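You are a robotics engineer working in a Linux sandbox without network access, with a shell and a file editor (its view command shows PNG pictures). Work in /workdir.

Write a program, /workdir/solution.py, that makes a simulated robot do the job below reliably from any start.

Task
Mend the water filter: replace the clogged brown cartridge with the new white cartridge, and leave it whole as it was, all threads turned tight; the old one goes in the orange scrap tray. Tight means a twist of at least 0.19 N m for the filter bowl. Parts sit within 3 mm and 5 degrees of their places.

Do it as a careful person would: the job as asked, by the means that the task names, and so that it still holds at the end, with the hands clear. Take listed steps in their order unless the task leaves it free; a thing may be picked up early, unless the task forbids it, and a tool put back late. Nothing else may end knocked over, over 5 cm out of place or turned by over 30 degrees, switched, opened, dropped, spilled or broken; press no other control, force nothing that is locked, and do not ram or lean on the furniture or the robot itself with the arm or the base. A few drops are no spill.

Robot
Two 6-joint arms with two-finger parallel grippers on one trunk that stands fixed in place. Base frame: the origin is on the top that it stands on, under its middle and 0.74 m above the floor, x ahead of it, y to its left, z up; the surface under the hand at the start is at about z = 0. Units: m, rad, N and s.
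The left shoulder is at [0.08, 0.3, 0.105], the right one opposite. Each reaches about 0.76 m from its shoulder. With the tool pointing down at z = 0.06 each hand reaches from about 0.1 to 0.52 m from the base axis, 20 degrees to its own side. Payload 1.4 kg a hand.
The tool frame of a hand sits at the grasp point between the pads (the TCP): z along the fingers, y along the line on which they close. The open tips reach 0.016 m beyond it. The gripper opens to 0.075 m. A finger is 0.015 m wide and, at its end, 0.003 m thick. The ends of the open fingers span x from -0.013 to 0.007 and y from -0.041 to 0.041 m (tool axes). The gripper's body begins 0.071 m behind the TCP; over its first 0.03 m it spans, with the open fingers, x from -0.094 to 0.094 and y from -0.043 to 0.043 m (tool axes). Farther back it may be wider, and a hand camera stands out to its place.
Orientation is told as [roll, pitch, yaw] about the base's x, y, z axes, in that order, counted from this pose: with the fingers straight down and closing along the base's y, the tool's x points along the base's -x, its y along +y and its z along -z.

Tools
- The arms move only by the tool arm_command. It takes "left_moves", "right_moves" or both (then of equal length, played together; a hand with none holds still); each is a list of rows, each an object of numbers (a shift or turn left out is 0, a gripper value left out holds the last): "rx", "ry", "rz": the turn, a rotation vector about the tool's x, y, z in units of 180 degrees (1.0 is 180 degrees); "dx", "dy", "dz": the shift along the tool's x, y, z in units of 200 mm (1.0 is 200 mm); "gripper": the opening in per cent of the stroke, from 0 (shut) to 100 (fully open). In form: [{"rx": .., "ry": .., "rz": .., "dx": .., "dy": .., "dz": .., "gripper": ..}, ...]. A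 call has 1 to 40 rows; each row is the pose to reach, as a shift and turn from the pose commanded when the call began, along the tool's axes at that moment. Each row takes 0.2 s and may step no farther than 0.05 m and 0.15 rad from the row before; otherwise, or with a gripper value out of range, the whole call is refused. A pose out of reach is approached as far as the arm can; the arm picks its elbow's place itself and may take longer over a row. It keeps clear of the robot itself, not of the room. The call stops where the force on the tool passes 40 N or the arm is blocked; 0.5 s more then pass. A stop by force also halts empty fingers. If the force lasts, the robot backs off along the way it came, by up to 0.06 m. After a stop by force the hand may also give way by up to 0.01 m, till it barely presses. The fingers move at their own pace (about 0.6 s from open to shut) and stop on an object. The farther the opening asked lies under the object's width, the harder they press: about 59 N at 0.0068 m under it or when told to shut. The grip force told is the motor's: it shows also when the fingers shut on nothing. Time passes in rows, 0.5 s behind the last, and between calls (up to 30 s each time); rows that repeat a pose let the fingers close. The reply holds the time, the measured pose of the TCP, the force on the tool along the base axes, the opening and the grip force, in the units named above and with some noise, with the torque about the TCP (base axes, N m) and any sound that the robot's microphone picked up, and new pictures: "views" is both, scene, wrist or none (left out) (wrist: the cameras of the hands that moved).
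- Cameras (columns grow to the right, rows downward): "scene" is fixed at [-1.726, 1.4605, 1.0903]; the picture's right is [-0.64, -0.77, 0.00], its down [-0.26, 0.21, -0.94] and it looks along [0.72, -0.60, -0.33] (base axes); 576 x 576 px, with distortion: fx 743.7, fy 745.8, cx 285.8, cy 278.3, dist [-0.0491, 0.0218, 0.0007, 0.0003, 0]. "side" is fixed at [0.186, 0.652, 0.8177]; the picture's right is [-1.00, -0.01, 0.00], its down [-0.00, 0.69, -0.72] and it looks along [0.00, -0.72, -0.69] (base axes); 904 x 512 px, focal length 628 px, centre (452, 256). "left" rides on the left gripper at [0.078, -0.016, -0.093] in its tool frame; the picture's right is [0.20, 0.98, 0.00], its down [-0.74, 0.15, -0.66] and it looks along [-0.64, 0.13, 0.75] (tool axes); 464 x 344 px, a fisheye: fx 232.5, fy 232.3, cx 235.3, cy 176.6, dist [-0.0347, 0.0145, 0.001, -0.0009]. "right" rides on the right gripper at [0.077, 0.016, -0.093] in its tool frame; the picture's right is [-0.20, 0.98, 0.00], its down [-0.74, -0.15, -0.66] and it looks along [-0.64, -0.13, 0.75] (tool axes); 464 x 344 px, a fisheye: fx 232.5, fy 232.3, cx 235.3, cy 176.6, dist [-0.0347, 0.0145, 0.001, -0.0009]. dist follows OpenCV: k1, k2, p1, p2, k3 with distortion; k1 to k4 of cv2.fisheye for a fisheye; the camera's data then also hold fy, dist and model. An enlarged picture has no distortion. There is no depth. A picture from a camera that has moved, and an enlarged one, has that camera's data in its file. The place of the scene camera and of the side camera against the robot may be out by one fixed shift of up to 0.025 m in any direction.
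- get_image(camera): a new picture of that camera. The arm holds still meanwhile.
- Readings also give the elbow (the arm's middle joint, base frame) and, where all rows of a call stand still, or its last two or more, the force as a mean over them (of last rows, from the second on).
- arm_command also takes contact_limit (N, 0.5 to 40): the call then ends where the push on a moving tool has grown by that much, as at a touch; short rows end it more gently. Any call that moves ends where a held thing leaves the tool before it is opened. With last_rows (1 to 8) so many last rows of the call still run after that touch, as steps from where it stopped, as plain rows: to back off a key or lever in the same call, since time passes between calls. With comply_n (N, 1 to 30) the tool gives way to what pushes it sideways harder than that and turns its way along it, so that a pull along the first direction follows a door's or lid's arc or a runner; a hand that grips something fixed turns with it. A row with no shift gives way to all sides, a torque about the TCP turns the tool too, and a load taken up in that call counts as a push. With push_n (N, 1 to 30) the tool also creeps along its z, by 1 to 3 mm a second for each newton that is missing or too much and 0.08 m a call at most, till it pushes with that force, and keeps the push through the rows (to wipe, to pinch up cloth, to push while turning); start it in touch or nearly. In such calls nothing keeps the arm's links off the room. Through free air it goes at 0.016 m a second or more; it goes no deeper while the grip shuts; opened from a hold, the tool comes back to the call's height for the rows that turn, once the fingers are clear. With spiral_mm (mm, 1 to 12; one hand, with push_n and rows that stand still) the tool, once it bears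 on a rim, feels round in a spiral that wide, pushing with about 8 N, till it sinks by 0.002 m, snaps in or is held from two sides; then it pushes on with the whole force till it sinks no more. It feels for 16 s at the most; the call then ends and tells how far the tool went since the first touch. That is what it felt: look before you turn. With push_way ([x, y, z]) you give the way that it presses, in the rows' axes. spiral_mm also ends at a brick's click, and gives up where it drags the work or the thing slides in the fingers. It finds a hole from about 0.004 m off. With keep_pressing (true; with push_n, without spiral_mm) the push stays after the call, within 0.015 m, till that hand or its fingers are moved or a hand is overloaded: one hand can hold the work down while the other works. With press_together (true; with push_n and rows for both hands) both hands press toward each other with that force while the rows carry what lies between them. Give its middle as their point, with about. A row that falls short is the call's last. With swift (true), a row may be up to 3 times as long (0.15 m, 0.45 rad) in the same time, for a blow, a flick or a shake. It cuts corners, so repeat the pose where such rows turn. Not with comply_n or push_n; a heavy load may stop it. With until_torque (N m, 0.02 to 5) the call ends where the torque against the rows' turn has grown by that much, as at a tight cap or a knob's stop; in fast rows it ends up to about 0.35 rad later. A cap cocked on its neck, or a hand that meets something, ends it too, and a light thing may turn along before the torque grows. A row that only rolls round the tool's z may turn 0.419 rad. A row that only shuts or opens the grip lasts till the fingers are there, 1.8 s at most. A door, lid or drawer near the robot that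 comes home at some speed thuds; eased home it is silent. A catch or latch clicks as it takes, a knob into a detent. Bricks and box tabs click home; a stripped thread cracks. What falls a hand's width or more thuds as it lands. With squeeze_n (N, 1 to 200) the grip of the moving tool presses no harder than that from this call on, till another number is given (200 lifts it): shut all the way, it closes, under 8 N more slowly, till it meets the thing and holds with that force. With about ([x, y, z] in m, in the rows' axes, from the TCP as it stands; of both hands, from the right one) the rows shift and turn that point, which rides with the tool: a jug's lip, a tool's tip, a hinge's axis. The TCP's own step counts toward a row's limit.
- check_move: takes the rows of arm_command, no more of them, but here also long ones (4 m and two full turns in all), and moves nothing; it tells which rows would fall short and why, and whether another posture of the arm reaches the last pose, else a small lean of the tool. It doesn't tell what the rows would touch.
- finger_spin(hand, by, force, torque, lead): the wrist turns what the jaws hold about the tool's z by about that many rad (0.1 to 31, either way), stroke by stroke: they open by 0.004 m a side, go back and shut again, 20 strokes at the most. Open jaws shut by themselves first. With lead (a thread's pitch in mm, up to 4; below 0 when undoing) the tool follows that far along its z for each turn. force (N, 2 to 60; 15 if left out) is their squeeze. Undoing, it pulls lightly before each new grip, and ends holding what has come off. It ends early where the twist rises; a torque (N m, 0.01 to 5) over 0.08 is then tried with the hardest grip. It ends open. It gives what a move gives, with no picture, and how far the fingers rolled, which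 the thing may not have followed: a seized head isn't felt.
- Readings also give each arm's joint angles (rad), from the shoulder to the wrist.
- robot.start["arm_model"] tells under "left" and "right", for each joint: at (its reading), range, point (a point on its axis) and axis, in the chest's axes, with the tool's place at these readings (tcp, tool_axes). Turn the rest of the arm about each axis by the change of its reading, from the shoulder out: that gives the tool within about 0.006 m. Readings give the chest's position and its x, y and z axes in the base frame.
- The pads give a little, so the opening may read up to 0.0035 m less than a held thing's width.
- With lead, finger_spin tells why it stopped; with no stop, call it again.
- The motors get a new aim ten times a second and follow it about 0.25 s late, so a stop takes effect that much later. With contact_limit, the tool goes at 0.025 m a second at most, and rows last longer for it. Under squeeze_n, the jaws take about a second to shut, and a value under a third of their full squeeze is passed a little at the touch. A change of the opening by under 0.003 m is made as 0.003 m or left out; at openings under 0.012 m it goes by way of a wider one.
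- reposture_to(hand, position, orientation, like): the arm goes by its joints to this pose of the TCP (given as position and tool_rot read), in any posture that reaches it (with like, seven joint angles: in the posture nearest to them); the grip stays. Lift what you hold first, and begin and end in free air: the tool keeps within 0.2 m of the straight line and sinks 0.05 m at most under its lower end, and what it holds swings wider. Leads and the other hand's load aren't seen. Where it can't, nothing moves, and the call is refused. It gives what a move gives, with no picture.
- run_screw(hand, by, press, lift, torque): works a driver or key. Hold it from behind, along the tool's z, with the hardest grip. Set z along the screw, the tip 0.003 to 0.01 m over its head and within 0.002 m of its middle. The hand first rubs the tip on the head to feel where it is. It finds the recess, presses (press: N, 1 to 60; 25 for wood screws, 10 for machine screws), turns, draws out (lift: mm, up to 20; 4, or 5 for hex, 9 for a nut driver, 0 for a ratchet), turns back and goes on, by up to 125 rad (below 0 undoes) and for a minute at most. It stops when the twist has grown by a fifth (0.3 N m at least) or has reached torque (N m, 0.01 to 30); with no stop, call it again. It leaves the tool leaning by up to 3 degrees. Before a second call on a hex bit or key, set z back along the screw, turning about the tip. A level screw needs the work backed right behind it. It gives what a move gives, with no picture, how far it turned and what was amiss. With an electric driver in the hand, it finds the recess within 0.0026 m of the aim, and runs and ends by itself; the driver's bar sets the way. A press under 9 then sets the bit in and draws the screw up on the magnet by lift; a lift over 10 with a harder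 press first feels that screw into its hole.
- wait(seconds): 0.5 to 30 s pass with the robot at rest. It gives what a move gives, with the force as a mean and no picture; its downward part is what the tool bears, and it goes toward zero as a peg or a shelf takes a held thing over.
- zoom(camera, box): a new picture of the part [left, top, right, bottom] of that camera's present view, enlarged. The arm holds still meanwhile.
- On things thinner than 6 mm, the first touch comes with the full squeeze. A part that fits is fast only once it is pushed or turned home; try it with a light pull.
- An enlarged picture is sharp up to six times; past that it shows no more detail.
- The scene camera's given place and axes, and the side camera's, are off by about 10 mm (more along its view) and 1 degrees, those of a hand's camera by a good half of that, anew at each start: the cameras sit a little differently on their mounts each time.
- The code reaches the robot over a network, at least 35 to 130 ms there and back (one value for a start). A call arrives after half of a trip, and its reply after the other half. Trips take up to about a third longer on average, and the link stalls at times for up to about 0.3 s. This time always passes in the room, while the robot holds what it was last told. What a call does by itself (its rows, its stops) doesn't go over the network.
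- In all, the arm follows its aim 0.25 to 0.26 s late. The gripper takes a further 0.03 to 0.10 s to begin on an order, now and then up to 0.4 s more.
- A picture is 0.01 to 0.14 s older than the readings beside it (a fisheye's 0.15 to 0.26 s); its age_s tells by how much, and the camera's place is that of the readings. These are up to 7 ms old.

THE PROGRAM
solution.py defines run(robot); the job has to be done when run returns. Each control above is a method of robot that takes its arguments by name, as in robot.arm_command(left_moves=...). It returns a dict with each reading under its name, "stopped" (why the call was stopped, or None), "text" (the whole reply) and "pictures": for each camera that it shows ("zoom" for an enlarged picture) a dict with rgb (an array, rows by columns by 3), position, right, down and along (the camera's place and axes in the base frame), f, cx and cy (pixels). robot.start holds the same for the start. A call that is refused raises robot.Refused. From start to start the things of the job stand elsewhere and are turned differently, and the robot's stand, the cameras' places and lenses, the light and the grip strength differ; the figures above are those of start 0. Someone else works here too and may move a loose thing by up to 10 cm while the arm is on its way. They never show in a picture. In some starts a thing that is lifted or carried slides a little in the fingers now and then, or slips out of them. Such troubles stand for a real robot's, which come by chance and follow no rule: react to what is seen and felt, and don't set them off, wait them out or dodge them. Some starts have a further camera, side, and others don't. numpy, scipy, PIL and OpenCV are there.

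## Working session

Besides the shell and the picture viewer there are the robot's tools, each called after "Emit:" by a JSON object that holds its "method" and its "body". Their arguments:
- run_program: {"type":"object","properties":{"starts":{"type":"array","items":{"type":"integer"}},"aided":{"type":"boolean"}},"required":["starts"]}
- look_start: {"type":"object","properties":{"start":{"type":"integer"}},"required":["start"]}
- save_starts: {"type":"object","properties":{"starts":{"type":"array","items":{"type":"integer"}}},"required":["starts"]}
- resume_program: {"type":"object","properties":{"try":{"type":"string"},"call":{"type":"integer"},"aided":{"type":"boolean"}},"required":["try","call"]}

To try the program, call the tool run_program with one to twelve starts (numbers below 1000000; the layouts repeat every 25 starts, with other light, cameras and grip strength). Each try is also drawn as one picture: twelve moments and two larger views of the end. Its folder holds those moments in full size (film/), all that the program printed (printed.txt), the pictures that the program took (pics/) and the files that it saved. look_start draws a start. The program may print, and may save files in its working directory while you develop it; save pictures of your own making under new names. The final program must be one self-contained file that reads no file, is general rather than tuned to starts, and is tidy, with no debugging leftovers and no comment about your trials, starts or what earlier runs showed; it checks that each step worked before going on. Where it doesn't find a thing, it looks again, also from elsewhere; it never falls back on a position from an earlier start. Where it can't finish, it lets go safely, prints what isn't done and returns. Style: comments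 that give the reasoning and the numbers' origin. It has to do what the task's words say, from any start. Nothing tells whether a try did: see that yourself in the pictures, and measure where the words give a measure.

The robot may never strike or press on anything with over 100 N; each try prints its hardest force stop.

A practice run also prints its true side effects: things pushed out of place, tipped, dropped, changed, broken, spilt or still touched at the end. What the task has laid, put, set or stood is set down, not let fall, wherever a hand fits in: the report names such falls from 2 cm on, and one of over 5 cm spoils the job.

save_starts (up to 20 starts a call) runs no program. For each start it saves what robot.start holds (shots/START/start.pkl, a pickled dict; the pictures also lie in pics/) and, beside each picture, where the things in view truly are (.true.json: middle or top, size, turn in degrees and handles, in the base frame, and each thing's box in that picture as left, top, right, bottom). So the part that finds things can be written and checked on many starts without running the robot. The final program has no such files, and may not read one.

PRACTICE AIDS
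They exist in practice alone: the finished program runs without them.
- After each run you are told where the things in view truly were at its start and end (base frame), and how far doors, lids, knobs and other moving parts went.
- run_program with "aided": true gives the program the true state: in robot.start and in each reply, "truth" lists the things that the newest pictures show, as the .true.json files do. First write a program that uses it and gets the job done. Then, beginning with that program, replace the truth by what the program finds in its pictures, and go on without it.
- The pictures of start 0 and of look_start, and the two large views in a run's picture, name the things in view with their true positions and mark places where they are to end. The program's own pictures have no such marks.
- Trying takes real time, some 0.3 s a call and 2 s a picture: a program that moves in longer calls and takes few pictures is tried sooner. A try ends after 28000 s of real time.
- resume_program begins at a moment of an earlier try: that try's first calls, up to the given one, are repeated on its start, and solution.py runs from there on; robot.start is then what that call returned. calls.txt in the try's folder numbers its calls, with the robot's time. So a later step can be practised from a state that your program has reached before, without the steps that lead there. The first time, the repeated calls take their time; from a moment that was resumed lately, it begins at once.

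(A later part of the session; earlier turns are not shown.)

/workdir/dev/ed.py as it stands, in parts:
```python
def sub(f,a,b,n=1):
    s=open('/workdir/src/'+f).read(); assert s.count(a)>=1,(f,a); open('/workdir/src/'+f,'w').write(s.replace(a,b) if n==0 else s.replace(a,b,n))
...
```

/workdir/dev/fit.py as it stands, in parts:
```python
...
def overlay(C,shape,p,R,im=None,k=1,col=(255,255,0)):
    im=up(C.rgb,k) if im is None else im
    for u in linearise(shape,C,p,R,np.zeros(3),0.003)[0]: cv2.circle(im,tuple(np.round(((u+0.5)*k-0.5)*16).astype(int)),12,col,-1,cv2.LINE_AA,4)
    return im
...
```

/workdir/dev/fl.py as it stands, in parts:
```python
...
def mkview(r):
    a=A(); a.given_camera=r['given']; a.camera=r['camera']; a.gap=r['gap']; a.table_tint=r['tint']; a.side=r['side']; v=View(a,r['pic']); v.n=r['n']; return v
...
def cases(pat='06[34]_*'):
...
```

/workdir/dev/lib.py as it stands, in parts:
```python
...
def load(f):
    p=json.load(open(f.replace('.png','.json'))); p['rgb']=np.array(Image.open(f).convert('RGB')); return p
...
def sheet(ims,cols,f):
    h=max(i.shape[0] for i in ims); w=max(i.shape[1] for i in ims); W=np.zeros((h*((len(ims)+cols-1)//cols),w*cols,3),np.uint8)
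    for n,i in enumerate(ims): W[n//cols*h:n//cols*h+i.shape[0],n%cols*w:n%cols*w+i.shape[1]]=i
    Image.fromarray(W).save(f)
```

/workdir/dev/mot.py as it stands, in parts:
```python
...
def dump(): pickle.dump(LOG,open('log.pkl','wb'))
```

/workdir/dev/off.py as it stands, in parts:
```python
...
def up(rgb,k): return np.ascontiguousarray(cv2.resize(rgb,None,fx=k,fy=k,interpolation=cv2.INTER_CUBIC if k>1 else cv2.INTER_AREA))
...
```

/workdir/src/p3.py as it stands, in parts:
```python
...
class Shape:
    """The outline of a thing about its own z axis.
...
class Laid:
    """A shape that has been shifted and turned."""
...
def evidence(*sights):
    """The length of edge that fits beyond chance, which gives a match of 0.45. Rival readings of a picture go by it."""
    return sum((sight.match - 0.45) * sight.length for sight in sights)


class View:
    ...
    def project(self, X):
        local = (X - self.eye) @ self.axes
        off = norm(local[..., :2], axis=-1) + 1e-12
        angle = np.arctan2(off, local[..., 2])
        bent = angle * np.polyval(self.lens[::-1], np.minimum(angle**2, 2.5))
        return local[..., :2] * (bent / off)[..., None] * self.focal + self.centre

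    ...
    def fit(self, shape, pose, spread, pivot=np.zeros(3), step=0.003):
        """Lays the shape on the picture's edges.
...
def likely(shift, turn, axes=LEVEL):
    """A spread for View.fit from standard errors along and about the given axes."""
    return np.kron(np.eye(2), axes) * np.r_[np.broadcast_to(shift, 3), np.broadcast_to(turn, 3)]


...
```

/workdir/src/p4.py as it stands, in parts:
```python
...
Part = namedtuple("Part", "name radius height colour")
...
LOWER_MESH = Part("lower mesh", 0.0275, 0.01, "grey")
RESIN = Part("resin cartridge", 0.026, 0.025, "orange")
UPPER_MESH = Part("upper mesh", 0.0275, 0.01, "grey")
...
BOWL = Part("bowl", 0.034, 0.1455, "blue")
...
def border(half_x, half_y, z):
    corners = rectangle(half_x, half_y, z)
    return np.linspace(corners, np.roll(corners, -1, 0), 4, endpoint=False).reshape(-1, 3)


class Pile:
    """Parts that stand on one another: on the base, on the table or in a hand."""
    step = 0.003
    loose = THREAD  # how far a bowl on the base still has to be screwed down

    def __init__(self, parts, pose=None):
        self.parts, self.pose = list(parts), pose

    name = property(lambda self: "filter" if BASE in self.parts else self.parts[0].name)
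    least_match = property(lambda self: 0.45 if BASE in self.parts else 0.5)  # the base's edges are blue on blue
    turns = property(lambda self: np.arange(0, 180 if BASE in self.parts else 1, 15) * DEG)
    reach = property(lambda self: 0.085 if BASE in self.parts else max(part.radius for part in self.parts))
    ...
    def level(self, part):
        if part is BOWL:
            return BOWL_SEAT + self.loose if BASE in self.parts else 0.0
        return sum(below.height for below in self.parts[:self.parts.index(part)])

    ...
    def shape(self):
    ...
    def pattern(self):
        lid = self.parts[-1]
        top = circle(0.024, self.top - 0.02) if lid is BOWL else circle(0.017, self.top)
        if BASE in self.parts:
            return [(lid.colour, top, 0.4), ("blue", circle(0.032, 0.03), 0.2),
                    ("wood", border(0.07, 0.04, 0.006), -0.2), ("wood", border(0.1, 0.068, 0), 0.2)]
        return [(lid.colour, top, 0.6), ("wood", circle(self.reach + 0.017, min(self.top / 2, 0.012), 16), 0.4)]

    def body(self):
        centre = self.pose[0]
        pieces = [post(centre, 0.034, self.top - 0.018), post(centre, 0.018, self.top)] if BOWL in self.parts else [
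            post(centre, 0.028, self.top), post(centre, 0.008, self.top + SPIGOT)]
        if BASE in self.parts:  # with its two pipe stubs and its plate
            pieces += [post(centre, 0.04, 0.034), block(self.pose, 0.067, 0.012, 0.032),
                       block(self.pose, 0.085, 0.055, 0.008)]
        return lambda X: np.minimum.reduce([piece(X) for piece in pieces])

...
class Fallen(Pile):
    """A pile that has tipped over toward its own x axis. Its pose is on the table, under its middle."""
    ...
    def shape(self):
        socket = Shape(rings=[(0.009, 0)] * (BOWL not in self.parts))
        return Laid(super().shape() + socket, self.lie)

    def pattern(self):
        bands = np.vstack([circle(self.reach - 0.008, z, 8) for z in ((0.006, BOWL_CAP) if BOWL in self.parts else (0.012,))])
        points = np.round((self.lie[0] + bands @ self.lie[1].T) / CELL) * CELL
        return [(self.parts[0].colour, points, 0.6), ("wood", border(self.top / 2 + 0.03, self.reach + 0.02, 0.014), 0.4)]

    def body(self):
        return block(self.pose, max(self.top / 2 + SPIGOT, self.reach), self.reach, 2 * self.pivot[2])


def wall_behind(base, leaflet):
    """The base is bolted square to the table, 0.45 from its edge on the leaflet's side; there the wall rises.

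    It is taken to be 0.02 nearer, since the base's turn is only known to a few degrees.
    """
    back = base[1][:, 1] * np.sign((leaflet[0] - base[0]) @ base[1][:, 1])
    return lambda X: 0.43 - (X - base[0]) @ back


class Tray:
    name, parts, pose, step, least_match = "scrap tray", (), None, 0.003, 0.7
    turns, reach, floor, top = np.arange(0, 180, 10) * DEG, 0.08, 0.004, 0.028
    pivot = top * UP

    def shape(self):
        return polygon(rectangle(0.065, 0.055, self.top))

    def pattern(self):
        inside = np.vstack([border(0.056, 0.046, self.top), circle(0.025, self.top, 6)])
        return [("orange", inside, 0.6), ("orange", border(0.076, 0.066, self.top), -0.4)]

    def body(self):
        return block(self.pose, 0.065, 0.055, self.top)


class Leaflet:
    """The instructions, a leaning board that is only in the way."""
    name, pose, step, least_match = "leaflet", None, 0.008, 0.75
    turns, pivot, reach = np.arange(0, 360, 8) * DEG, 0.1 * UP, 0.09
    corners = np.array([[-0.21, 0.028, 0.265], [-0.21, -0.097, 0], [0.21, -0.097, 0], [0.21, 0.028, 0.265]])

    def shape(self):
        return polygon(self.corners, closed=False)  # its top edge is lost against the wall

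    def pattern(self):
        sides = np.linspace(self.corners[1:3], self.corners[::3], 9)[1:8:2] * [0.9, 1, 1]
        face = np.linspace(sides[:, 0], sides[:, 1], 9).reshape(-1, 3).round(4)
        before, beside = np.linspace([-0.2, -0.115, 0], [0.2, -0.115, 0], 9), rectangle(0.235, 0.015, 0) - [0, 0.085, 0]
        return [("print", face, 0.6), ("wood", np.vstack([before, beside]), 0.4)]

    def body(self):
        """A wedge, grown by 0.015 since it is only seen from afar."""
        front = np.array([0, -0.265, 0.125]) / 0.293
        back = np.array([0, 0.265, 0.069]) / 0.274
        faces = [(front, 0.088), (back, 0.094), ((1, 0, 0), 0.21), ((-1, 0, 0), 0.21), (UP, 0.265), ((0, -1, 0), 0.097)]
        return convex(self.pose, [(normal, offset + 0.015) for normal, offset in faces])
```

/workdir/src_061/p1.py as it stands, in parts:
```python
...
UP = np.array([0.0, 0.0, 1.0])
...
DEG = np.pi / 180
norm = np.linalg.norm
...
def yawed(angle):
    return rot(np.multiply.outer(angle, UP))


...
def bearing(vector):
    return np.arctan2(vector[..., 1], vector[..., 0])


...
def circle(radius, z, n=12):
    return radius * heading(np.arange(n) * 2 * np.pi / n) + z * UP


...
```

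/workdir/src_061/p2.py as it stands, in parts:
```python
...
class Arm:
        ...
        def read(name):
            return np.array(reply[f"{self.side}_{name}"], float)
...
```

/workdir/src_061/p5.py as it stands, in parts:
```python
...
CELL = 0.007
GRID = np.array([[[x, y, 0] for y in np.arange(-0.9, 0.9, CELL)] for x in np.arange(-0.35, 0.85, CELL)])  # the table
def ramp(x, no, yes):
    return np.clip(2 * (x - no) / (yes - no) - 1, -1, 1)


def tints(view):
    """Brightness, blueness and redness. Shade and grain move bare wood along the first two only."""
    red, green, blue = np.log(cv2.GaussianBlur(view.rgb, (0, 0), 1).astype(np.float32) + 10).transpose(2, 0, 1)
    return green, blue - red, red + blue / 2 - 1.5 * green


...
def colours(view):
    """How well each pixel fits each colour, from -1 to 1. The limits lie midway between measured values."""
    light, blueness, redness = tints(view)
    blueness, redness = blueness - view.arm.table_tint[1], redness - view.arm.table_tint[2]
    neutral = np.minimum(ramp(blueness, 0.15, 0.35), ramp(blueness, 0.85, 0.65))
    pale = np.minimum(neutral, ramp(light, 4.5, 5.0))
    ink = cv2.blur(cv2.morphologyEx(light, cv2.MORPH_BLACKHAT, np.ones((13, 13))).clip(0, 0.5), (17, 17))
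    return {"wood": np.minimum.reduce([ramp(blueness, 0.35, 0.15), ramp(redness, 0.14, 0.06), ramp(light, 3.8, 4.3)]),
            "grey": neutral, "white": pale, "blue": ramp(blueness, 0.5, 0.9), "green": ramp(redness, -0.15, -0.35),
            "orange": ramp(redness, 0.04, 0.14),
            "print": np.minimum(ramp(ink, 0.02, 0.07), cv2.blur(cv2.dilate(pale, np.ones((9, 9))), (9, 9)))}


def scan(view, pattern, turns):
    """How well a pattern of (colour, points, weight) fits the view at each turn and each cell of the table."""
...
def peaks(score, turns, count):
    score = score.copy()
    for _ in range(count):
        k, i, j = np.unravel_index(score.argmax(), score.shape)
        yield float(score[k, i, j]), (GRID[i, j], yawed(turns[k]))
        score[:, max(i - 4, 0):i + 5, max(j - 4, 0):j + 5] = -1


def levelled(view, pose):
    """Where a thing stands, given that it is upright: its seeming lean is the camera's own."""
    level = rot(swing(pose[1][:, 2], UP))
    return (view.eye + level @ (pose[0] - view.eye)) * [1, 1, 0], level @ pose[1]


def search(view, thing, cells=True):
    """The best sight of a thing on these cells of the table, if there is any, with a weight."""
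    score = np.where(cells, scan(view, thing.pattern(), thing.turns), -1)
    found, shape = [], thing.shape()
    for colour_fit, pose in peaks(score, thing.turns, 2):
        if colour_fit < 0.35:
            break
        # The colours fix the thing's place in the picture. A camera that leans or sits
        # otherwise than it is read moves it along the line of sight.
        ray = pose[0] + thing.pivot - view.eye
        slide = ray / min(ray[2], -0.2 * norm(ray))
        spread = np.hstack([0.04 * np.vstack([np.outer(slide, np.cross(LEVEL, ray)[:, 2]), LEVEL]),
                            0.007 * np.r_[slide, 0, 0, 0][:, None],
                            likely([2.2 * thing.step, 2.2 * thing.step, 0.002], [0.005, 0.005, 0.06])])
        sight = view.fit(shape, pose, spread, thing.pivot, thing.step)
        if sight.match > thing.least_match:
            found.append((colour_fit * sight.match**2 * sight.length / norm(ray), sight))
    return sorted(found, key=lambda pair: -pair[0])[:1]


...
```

View /workdir/pics/m.png

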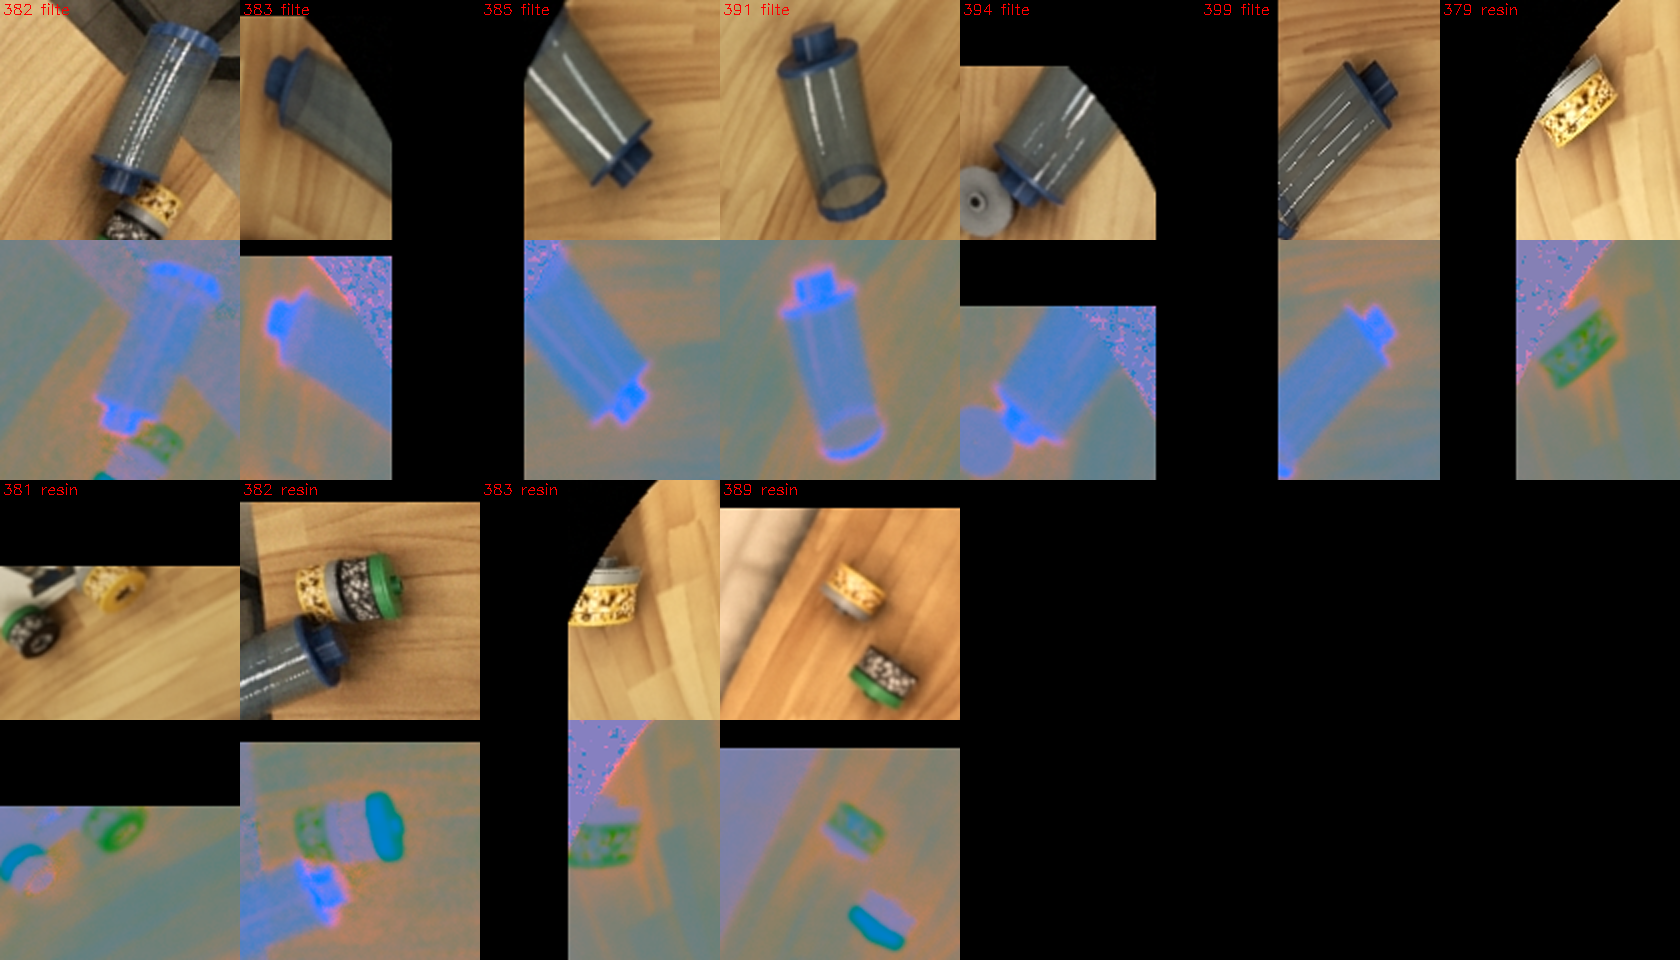

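```bash
cd /workdir && cat > /tmp/e1.py <<'E'
exec(open('dev/ed.py').read())
s=open('src/p4.py').read()
a=s.index('        bands = np.vstack'); b=s.index('    def body(self):',a)
s=s[:a]+'''        spots = [(part.colour, circle(0.018, self.level(part) + part.height / 2, 8), 0.6 * part.height / self.top)
                 for part in self.parts]
        if BOWL in self.parts:  # only its knob is blue from every side
            spots = [("blue", circle(0.01, 0.134, 4), 0.3), ("wood", np.outer(np.linspace(0.01, 0.12, 8), UP), -0.3)]
        return [(colour, CELL * np.rint((self.lie[0] + points @ self.lie[1].T) / CELL), weight)
                for colour, points, weight in spots] + [("wood", border(self.top / 2 + 0.03, 0.05, 0.014), 0.4)]

'''+s[b:]
open('src/p4.py','w').write(s)
sub('p4.py','RESIN = Part("resin cartridge", 0.026, 0.025, "orange")','RESIN = Part("resin cartridge", 0.026, 0.025, "yellow")')
sub('p5.py','''"orange": ramp(redness, 0.04, 0.14),''','''"orange": ramp(redness, 0.04, 0.14),
            "yellow": np.minimum(ramp(redness, -0.03, -0.09), ramp(blueness, 0.45, 0.25)),''')
E
python3 /tmp/e1.py; cat > /tmp/t2.py <<'E'
exec(open('/workdir/dev/fl.py').read().split("if __name__")[0])
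for s,F,far,out in cases('064_*'):
    for o in out:
        if o['kind'] in('resin','clogg') and o['tilt']>20:
            for r in o['near'][:1]:
                v=mkview(r); l,b,rr=tints(v); b=b-v.arm.table_tint[1]; rr=rr-v.arm.table_tint[2]; c=colours(v)
                u=np.rint(v.project(o['c'])).astype(int); m=np.zeros(b.shape,np.uint8); cv2.circle(m,tuple(u.tolist()),40,1,-1)
                y=(rr<-0.06)&(b<0.35)&(m>0); far_=(m==0)&(c['wood']>0)&(l>4)
                print(s,o['kind'],y.sum(),np.percentile(rr[y],[10,50,90]) if y.any() else '',np.percentile(b[y],[10,50,90]) if y.any() else '','wood',np.percentile(rr[far_],[1,10,50,90]))
E
python3 /tmp/t2.py; time OMP_NUM_THREADS=1 python3 dev/q50.py
```

```text
378 clogg 0   wood [-0.0424 -0.0318 -0.0061  0.0318]
379 resin 1304 [-0.1959 -0.1178 -0.0699] [-0.6956 -0.4391 -0.1891] wood [-0.0415 -0.0287 -0.0041  0.0386]
381 resin 530 [-0.1423 -0.0947 -0.0649] [-0.8513 -0.5636 -0.3473] wood [-0.0394 -0.0218  0.0098  0.0578]
381 clogg 0   wood [-0.0325 -0.0118  0.0169  0.0606]
382 resin 951 [-0.1612 -0.1071 -0.0668] [-0.6615 -0.4129 -0.1427] wood [-0.0353 -0.0235  0.004   0.0549]
383 resin 1343 [-0.2092 -0.124  -0.069 ] [-0.7791 -0.4627 -0.152 ] wood [-0.0485 -0.0314  0.0039  0.0517]
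385 clogg 0   wood [-0.0601 -0.0292  0.0061  0.0539]
387 resin 899 [-0.1713 -0.1101 -0.0669] [-0.5697 -0.3564 -0.1656] wood [-0.0336 -0.0185  0.0048  0.0458]
387 clogg 0   wood [-0.0605 -0.0197  0.0076  0.0591]
389 resin 508 [-0.1204 -0.0834 -0.0648] [-0.8243 -0.5079 -0.2706] wood [-0.035   0.0016  0.0296  0.0722]
389 clogg 0   wood [-0.039  -0.0145  0.0256  0.0689]
399 clogg 0   wood [-0.0528 -0.0332  0.0168  0.0701]
378 carbo t87 97/33@48 88/30@44 94/57@46
379 carbo t88 28/54@41 72/34@39 53/52@37 18/48@70
381 carbo t88 49/47@41 42/43@44 36/45@52 42/50@52 28/44@65
382 carbo t90 60/32@44 84/53@40 -17/76@80 33/26@97
383 carbo t88 73/41@39 46/62@39 38/46@72
385 carbo t90 93/45@53 32/52@84 13/32@100
387 carbo t86 51/29@51 24/31@102
389 carbo t88 83/46@42 81/31@42 36/40@64 -3/54@65 17/28@80
391 carbo t89 45/30@64 42/40@64 -8/43@94 -9/36@109
401 carbo t86 -14/39@92 32/40@107 41/47@59 69/49@57
378 clogg t87 49/52@58 88/22@38 84/38@38 39/20@47
379 clogg t87 63/47@60 73/27@49 73/30@48 50/59@97
381 clogg t86 53/26@46 27/20@41 15/28@71 -10/21@87
385 clogg t87 58/28@38 55/20@41 62/27@36 65/20@42 47/20@52 43/40@48 53/34@50
387 clogg t87 76/28@42 63/20@36 37/27@45 58/29@69
389 clogg t161 44/26@40 25/30@35 33/27@41 24/20@50 39/24@48 63/27@52
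391 clogg t87 14/28@63 40/30@62 -35/17@62 -48/17@63
399 clogg t88 78/26@41 83/30@40 62/32@78
378 filte t90 59/76@69 70/76@77 61/47@50 73/38@63 73/46@52
379 filte t90 41/46@62 14/43@63 32/36@78 99/53@42 98/40@40
381 filte t90 90/43@39 74/42@41 53/35@85
382 filte t90 69/45@41 69/40@42 46/74@88
383 filte t90 80/40@67 99/43@40 66/39@35 86/52@40 86/45@37
385 filte t90 41/36@70 94/51@41 87/43@40 77/42@37
387 filte t90 76/52@81 71/62@81 65/56@96 71/44@56 49/27@62
389 filte t90 46/29@61 66/36@59 49/48@64 -18/38@67
391 filte t90 97/42@37 91/47@38 2/49@71
394 filte t90 62/61@70 67/47@42 61/43@36 70/50@42 68/48@38
399 filte t90 40/39@68 89/47@41 44/41@48 75/35@38 78/48@38
401 filte t90 12/57@92 -2/41@92 12/45@106 71/39@62 49/44@65
378 resin t87 9/80@51 32/73@54 11/27@62
379 resin t88 45/34@40 50/17@35 39/70@41 52/69@67
381 resin t87 47/26@47 54/28@47 47/30@44
382 resin t87 26/20@44 53/19@41 0/83@83
383 resin t87 44/23@41 48/20@35 32/67@40 61/53@66
385 resin t86 48/45@55 43/22@53 10/47@87 -7/5@103
387 resin t87 19/29@50 40/43@101
389 resin t87 51/63@45 49/26@57 48/79@47 51/52@66 41/41@64 -38/20@78
391 resin t87 41/30@62 22/26@63 0/22@90 -55/31@91 -56/28@106
401 resin t87 18/59@84 21/58@85 14/67@100 -13/51@55 6/77@57
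381 white t180 95/55@70 89/76@42 98/29@39 92/41@38
387 white t180 99/62@40 99/69@37 90/27@45 88/65@61
394 white t180 76/40@79 85/42@69 32/53@115
real	0m46.893s
user	1m22.101s
sys	0m3.012s
```

```bash
cd /workdir && cat > /tmp/e1.py <<'E'
exec(open('dev/ed.py').read())
sub('p5.py','''np.minimum(ramp(redness, -0.03, -0.09), ramp(blueness, 0.45, 0.25)),''','''np.minimum(ramp(redness + 0.15 * blueness, -0.03, -0.08), ramp(blueness, 0.25, 0.05)),''')
sub('p5.py','''[0.005, 0.005, 0.06])])
        sight = view.fit(shape, pose, spread, thing.pivot, thing.step)
''','''[0.005, 0.005, 0.3 if thing.tip else 0.06])])
        turns = yawed(np.arange(0, 360, 60 if thing.tip else 360) * DEG)  # colours hardly tell which way a pile fell
        sight = max((view.fit(shape, (pose[0], R), spread, thing.pivot, thing.step) for R in turns @ pose[1]), key=evidence)
''')
sub('p4.py','''    step = 0.003
    loose''','''    step, tip = 0.003, 0
    loose''')
sub('p4.py','''name, parts, pose, step, least_match = "scrap tray", (), None, 0.003, 0.7''','''name, parts, pose, tip, step, least_match = "scrap tray", (), None, 0, 0.003, 0.7''')
sub('p4.py','''name, pose, step, least_match = "leaflet", None, 0.008, 0.75''','''name, pose, tip, step, least_match = "leaflet", None, 0, 0.008, 0.75''')
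sub('p4.py','''def wall_behind(base, leaflet):''','''def postures(parts):
    """The ways in which parts come to rest: upright, on their side, on rim and spigot, or on the spigot alone."""
    tips = (86 if len(parts) > 1 else 90,) + (161, 180) * (BOWL not in parts)
    return [Pile(parts)] + [Fallen(parts, tip * DEG) for tip in tips]


def wall_behind(base, leaflet):''')
E
python3 /tmp/e1.py; cat > dev/q51.py <<'E'
# near views: which posture wins
exec(open('/workdir/dev/fl.py').read().split("if __name__")[0])
import multiprocessing as mp
def one(a):
    s,F,far,out=a; L=[]
    for o in out:
        for r in o['near']:
            v=mkview(r); cells=norm(GRID-o['c']*[1,1,0],axis=-1)<0.07; row=[]; res=[]
            for g in postures(o['parts']):
                f=search(v,g,cells); res.append((g.tip,f))
                if not f: row.append('   -              '); continue
                w,si=f[0]; p=levelled(v,si.pose); dy=0
                if g.tip and o['axis'] is not None: dy=((bearing(p[1][:,0])-bearing(o['axis'])+np.pi)%(2*np.pi)-np.pi)/DEG
                row.append('w%3d m%2d e%3d y%4d'%(w*100,si.match*100,evidence(si)*1000,dy))
            L.append(('%s %s t%3d | %s'%(s,o['kind'],o['tilt'],' | '.join(row)),s,o['kind'],r['n'],res))
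    return L
if __name__=='__main__':
    with mp.Pool(2) as P:
        R=sum(P.map(one,list(cases('064_*')),1),[])
    R.sort(key=lambda l:l[0][4:14]); print('\n'.join(l[0] for l in R)); pickle.dump([(a,b,c,d,[(t,[(w,tuple(s)) for w,s in f]) for t,f in e]) for a,b,c,d,e in R],open('/tmp/near.pkl','wb'))
E
time OMP_NUM_THREADS=1 python3 dev/q51.py
```

```text
387 carbo t 86 |    -               | w 85 m85 e128 y   0 |    -               |    -              
378 carbo t 87 |    -               | w 69 m88 e130 y   1 |    -               |    -              
379 carbo t 88 |    -               | w 78 m83 e150 y  -5 |    -               |    -              
379 carbo t 88 |    -               | w 42 m68 e 74 y  -6 |    -               |    -              
381 carbo t 88 |    -               | w 45 m87 e132 y   0 |    -               |    -              
383 carbo t 88 |    -               | w 42 m64 e 76 y  -1 |    -               |    -              
383 carbo t 88 |    -               | w 50 m80 e111 y  -1 |    -               |    -              
389 carbo t 88 |    -               | w 51 m62 e 71 y-179 |    -               |    -              
382 carbo t 90 |    -               | w 49 m69 e 72 y   3 |    -               |    -              
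385 carbo t 90 |    -               | w 53 m75 e 94 y   1 |    -               |    -              
394 clogg t  0 | w 89 m78 e125 y   0 |    -               |    -               |    -              
394 clogg t  0 | w 83 m91 e123 y   0 |    -               |    -               |    -              
401 clogg t  0 | w 73 m89 e119 y   0 |    -               |    -               |    -              
381 clogg t 86 |    -               | w 60 m72 e 83 y   0 |    -               |    -              
378 clogg t 87 |    -               | w 50 m59 e 46 y   1 |    -               |    -              
378 clogg t 87 |    -               | w 72 m71 e105 y   2 |    -               |    -              
385 clogg t 87 |    -               | w 46 m63 e 73 y   2 |    -               |    -              
385 clogg t 87 |    -               | w 36 m58 e 40 y   1 |    -               |    -              
387 clogg t 87 |    -               | w 56 m65 e 84 y  -1 |    -               |    -              
387 clogg t 87 |    -               | w 47 m65 e 64 y   0 |    -               |    -              
399 clogg t 88 |    -               | w 61 m72 e116 y  -3 |    -               |    -              
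399 clogg t 88 |    -               | w 50 m66 e 66 y  -3 |    -               |    -              
389 clogg t161 |    -               |    -               | w 41 m65 e 99 y  10 |    -              
389 clogg t161 |    -               |    -               | w 40 m63 e 91 y -21 |    -              
379 filte t 90 |    -               | w103 m82 e131 y   0
381 filte t 90 |    -               | w114 m73 e128 y   0
382 filte t 90 |    -               |    -              
383 filte t 90 |    -               | w 97 m57 e 84 y   0
383 filte t 90 |    -               |    -              
385 filte t 90 |    -               | w 67 m57 e 52 y   0
385 filte t 90 |    -               | w 85 m64 e 83 y   0
391 filte t 90 |    -               | w 79 m61 e 74 y   0
391 filte t 90 |    -               | w 56 m53 e 36 y   0
394 filte t 90 |    -               | w 49 m61 e 70 y   0
394 filte t 90 |    -               | w 37 m59 e 50 y   0
399 filte t 90 |    -               | w155 m78 e208 y   0
381 resin t 87 |    -               | w 35 m74 e 90 y   0 |    -               |    -              
382 resin t 87 |    -               | w 40 m84 e115 y   1 |    -               |    -              
383 resin t 87 |    -               | w 76 m79 e140 y   0 |    -               |    -              
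383 resin t 87 |    -               | w 36 m71 e 80 y   1 |    -               |    -              
387 resin t 87 |    -               | w 56 m73 e 89 y  -1 |    -               |    -              
389 resin t 87 |    -               | w 30 m72 e 84 y   0 |    -               |    -              
379 resin t 88 |    -               | w 67 m81 e107 y  -2 |    -               |    -              
379 resin t 88 |    -               | w 53 m71 e 80 y  -1 |    -               |    -              
383 white t  0 | w100 m98 e128 y   0 |    -               | w 82 m78 e 98 y   0 | w 78 m80 e 95 y   0
385 white t  0 | w102 m86 e123 y   0 |    -               | w 45 m56 e 34 y   0 | w101 m80 e115 y   0
385 white t  0 | w 75 m91 e 97 y   0 |    -               | w 88 m80 e105 y   0 | w 72 m80 e 86 y   0
391 white t  0 | w105 m84 e116 y   0 |    -               | w 43 m52 e 23 y   0 | w 95 m77 e102 y   0
391 white t  0 | w 87 m87 e113 y   0 |    -               | w 75 m78 e 95 y   0 | w 85 m82 e109 y   0
399 white t  0 | w 90 m93 e124 y   0 |    -               | w 74 m78 e 95 y   0 | w 77 m79 e 99 y   0
401 white t  0 | w 91 m81 e105 y   0 |    -               | w 51 m65 e 49 y   0 | w 91 m76 e 99 y   0
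401 white t  0 | w 93 m96 e127 y   0 |    -               | w 78 m77 e 95 y   0 | w 85 m83 e106 y   0
381 white t180 | w105 m84 e117 y   0 |    -               | w 55 m67 e 53 y   0 | w139 m91 e150 y   0
381 white t180 | w 82 m85 e 98 y   0 |    -               | w108 m88 e124 y   0 | w122 m95 e139 y   0
387 white t180 | w 99 m84 e117 y   0 |    -               | w 41 m59 e 35 y   0 | w136 m93 e157 y   0
387 white t180 | w 76 m85 e101 y   0 |    -               | w114 m93 e144 y   0 | w112 m96 e144 y   0
real	0m34.027s
user	1m1.104s
sys	0m4.281s
```

```bash
cd /workdir && cat > /tmp/t3.py <<'E'
exec(open('/workdir/dev/fl.py').read().split("if __name__")[0])
R=pickle.load(open('/tmp/near.pkl','rb')); want=sys.argv[1].split(','); ims=[]
for s,F,far,out in cases('064_*'):
    for o in out:
        for r in o['near']:
            if o['kind'] not in want and s+o['kind'] not in want: continue
            row=[x for x in R if x[1:4]==(s,o['kind'],r['n'])][0]; v=mkview(r); k=2; im=up(v.rgb,k)
            best=max([(f[0][1][1],t,f[0][1][0]) for t,f in row[4] if f],key=lambda x:x[0],default=None)
            if best: overlay(v,(Fallen(o['parts'],best[1]) if best[1] else Pile(o['parts'])).shape(),best[2],im,k)
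            h=200 if o['kind']=='filte' else 130; u=(np.rint(v.project(o['c'])).astype(int).clip(0,[463,343]))*k+h; im=np.pad(im,((h,h),(h,h),(0,0)))[u[1]-h:u[1]+h,u[0]-h:u[0]+h].copy()
            cv2.putText(im,'%s %.2f'%(s,best[0] if best else 0),(2,14),0,.5,(255,0,0)); ims.append(im)
sheet(ims,int(sys.argv[2]))
E
python3 /tmp/t3.py filte 4
```

```text
(no output)
```

View /workdir/pics/m.png

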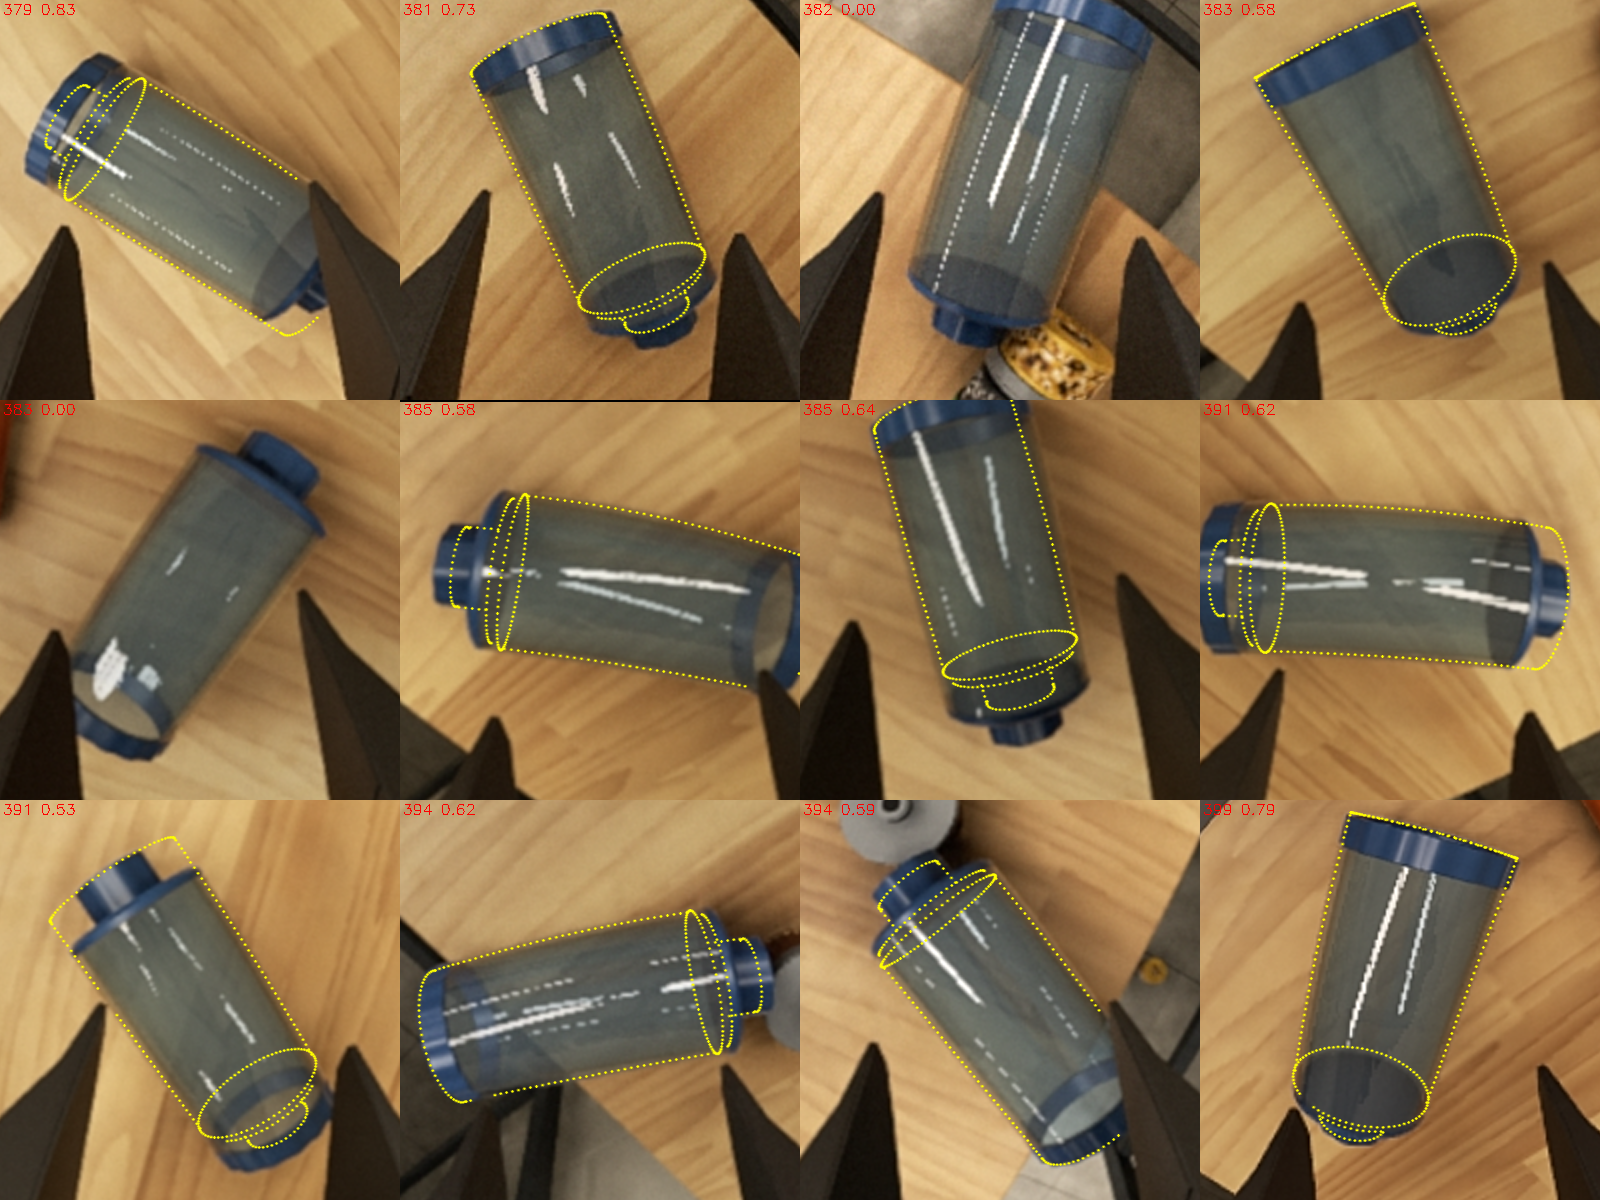

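```bash
cd /workdir && cat > /tmp/e1.py <<'E'
exec(open('dev/ed.py').read())
sub('p4.py','''        socket = Shape(rings=[(0.009, 0)] * (BOWL not in self.parts))
        return Laid(super().shape() + socket, self.lie)''','''        collar, socket = (0.0335, 0.012), (0.009, 0)  # edges that only show this way
        return Laid(super().shape() + Shape(rings=[collar if BOWL in self.parts else socket]), self.lie)''')
sub('p4.py','''  # only its knob is blue from every side
            spots = [("blue", circle(0.01, 0.134, 4), 0.3), ("wood", np.outer(np.linspace(0.01, 0.12, 8), UP), -0.3)]''','''  # its knob, the upper side of its collar, and its tinted tube
            spots = [("blue", circle(0.008, 0.136, 4), 0.25), ("blue", circle(0.032, 0.006)[4:9], 0.15),
                     ("wood", np.outer(np.linspace(0.01, 0.12, 8), UP), -0.2)]''')
sub('p5.py','''likely([2.2 * thing.step, 2.2 * thing.step, 0.002], [0.005, 0.005, 0.3 if thing.tip else 0.06])''','''likely([shift, shift, 0.002], [0.005, 0.005, turn])''')
sub('p5.py','''    found, shape = [], thing.shape()
''','''    found, shape = [], thing.shape()
    shift, turn = (0.011, 0.3) if thing.tip else (2.2 * thing.step, 0.06)
''')
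E
python3 /tmp/e1.py; time OMP_NUM_THREADS=1 python3 dev/q51.py | cut -c1-110; python3 /tmp/t3.py filte 4
```

```text
387 carbo t 86 |    -               | w 86 m85 e131 y   0 |    -               |    -              
378 carbo t 87 |    -               | w 68 m88 e129 y   1 |    -               |    -              
379 carbo t 88 |    -               | w 79 m83 e152 y  -5 |    -               |    -              
379 carbo t 88 |    -               | w 37 m64 e 61 y  -6 |    -               |    -              
381 carbo t 88 |    -               | w 43 m84 e124 y   0 |    -               |    -              
383 carbo t 88 |    -               | w 40 m62 e 71 y  -1 |    -               |    -              
383 carbo t 88 |    -               | w 42 m74 e 90 y  -1 |    -               |    -              
389 carbo t 88 |    -               | w 51 m62 e 69 y-179 |    -               |    -              
382 carbo t 90 |    -               | w 68 m80 e109 y-178 |    -               |    -              
385 carbo t 90 |    -               | w 66 m74 e115 y-178 |    -               |    -              
394 clogg t  0 | w 89 m78 e125 y   0 |    -               |    -               |    -              
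394 clogg t  0 | w 83 m91 e123 y   0 |    -               |    -               |    -              
401 clogg t  0 | w 73 m89 e119 y   0 |    -               |    -               |    -              
381 clogg t 86 |    -               | w 66 m76 e 94 y   0 |    -               |    -              
378 clogg t 87 |    -               | w 51 m60 e 48 y   1 |    -               |    -              
378 clogg t 87 |    -               | w 72 m71 e105 y   2 |    -               |    -              
385 clogg t 87 |    -               | w 45 m62 e 71 y   2 |    -               |    -              
385 clogg t 87 |    -               | w 35 m57 e 38 y   1 |    -               |    -              
387 clogg t 87 |    -               | w 65 m70 e105 y   0 |    -               |    -              
387 clogg t 87 |    -               | w 47 m65 e 64 y   0 |    -               |    -              
399 clogg t 88 |    -               | w 58 m70 e107 y  -3 |    -               |    -              
399 clogg t 88 |    -               | w 54 m68 e 72 y  -3 |    -               |    -              
389 clogg t161 |    -               |    -               | w 40 m64 e 93 y  11 |    -              
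389 clogg t161 |    -               |    -               | w 41 m64 e 95 y   0 |    -              
379 filte t 90 |    -               | w 80 m83 e132 y   0
381 filte t 90 |    -               | w 77 m70 e103 y   0
382 filte t 90 |    -               | w 53 m62 e 76 y   0
383 filte t 90 |    -               | w 60 m54 e 62 y   0
383 filte t 90 |    -               |    -              
385 filte t 90 |    -               | w 60 m58 e 57 y   0
385 filte t 90 |    -               | w 49 m50 e 24 y   0
391 filte t 90 |    -               | w 65 m61 e 74 y   0
391 filte t 90 |    -               | w 44 m53 e 39 y   0
394 filte t 90 |    -               | w 41 m59 e 59 y   0
394 filte t 90 |    -               | w 31 m58 e 48 y   0
399 filte t 90 |    -               | w 81 m65 e121 y   0
381 resin t 87 |    -               | w 36 m75 e 93 y   0 |    -               |    -              
382 resin t 87 |    -               | w 40 m84 e117 y   1 |    -               |    -              
383 resin t 87 |    -               | w 77 m79 e141 y   0 |    -               |    -              
383 resin t 87 |    -               | w 35 m69 e 75 y   1 |    -               |    -              
387 resin t 87 |    -               | w 53 m71 e 83 y  -1 |    -               |    -              
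389 resin t 87 |    -               | w 29 m71 e 82 y   0 |    -               |    -              
379 resin t 88 |    -               | w 67 m81 e105 y  -2 |    -               |    -              
379 resin t 88 |    -               | w 87 m76 e135 y 178 |    -               |    -              
383 white t  0 | w100 m98 e128 y   0 |    -               | w 82 m78 e 99 y   0 | w 79 m80 e 96 y   0
385 white t  0 | w102 m86 e123 y   0 |    -               | w 41 m53 e 25 y   0 | w100 m80 e114 y   0
385 white t  0 | w 75 m91 e 97 y   0 |    -               | w 92 m82 e110 y   0 | w 72 m80 e 86 y   0
391 white t  0 | w105 m84 e116 y   0 |    -               | w 49 m58 e 38 y   0 | w 92 m75 e 98 y   0
391 white t  0 | w 87 m87 e113 y   0 |    -               | w 77 m79 e 98 y   0 | w 83 m81 e106 y   0
399 white t  0 | w 90 m93 e124 y   0 |    -               | w 74 m78 e 95 y   0 | w 77 m79 e 99 y   0
401 white t  0 | w 91 m81 e105 y   0 |    -               | w 48 m58 e 38 y   0 | w 90 m75 e 97 y   0
401 white t  0 | w 93 m96 e127 y   0 | w 33 m51 e 18 y   0 | w 76 m76 e 93 y   0 | w 84 m82 e104 y   0
381 white t180 | w105 m84 e117 y   0 |    -               | w 60 m70 e 60 y   0 | w142 m92 e153 y   0
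381 white t180 | w 82 m85 e 98 y   0 |    -               | w110 m87 e125 y   0 | w120 m95 e138 y   0
387 white t180 | w 99 m84 e117 y   0 | w 33 m50 e 14 y   0 | w 47 m57 e 36 y   0 | w135 m92 e155 y   0
387 white t180 | w 76 m85 e101 y   0 |    -               | w113 m96 e142 y   0 | w112 m95 e143 y   0
real	0m33.010s
user	0m59.807s
sys	0m3.965s
```

View /workdir/pics/m.png

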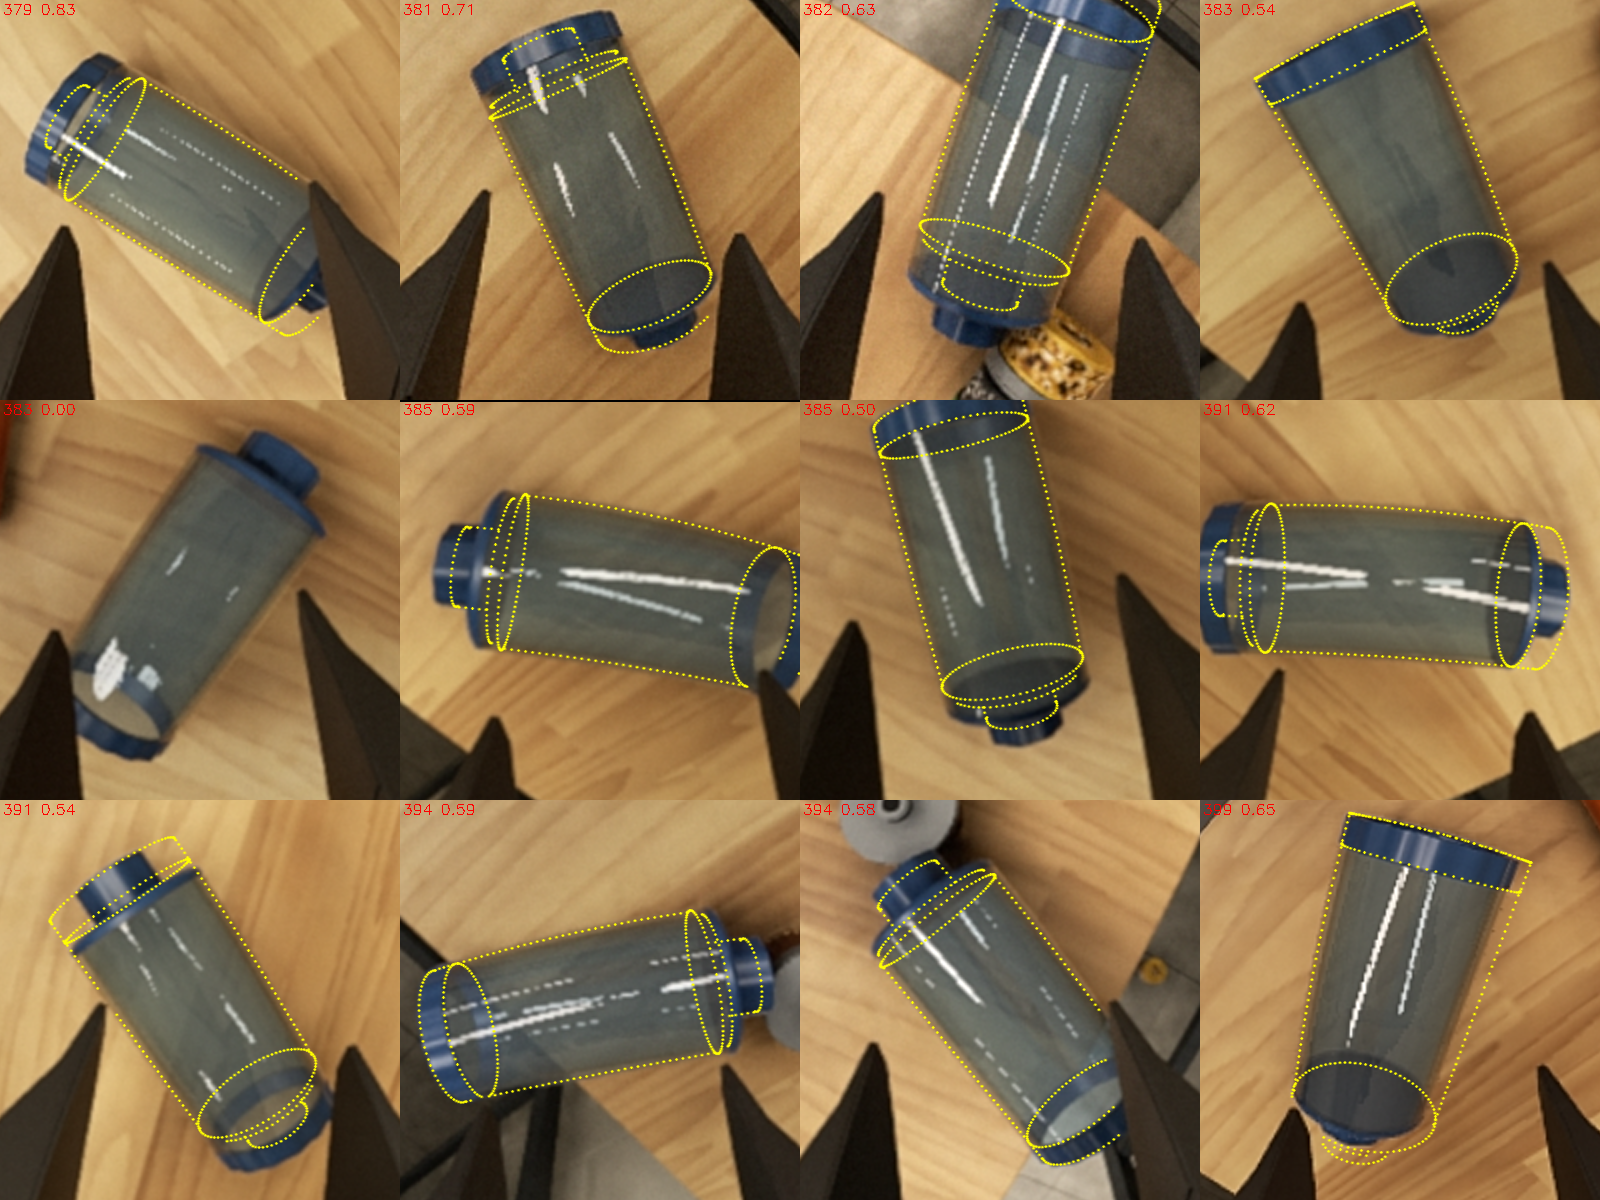

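```bash
cd /workdir && cat > /tmp/t4.py <<'E'
exec(open('/workdir/dev/fl.py').read().split("if __name__")[0])
import multiprocessing as mp
def one(a):
    s,F,far,out=a; L=[]
    for o in out:
        if o['kind']!='filte': continue
        for r in o['near']:
            v=mkview(r); g=Fallen([BOWL],np.pi/2); cells=norm(GRID-o['c']*[1,1,0],axis=-1)<0.07
            cf,pose=next(peaks(np.where(cells,scan(v,g.pattern(),g.turns),-1),g.turns,1)); res=[]
            for flip in(0,np.pi):
                R=pose[1]@yawed(flip); ray=pose[0]+g.pivot-v.eye; ray/=norm(ray)
                S=[v.fit(g.shape(),(pose[0]+d*ray+a*R[:,0],R),likely(0.005,[0.05,0.05,0.15]),g.pivot) for d in(-0.03,-0.02,-0.01,0,0.01) for a in(-0.012,0,0.012)]
                b=max(S,key=evidence); im=overlay(v,g.shape(),b.pose,None,1.3)
                cv2.putText(im,'%s c%.2f %s m%.2f e%d dz%d'%(s,cf,'flip' if flip else '',b.match,evidence(b)*1000,(b.pose[0]+b.pose[1]@g.pivot)[2]*1000-34),(2,44),0,.6,(255,0,0),2); res.append(im[20:-30,130:-130])
            L+=res
    return L
if __name__=='__main__':
    with mp.Pool(2) as P: R=sum(P.map(one,list(cases('064_*')),1),[])
    sheet(R,6)
E
OMP_NUM_THREADS=1 python3 /tmp/t4.py
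```

```text
(no output)
```

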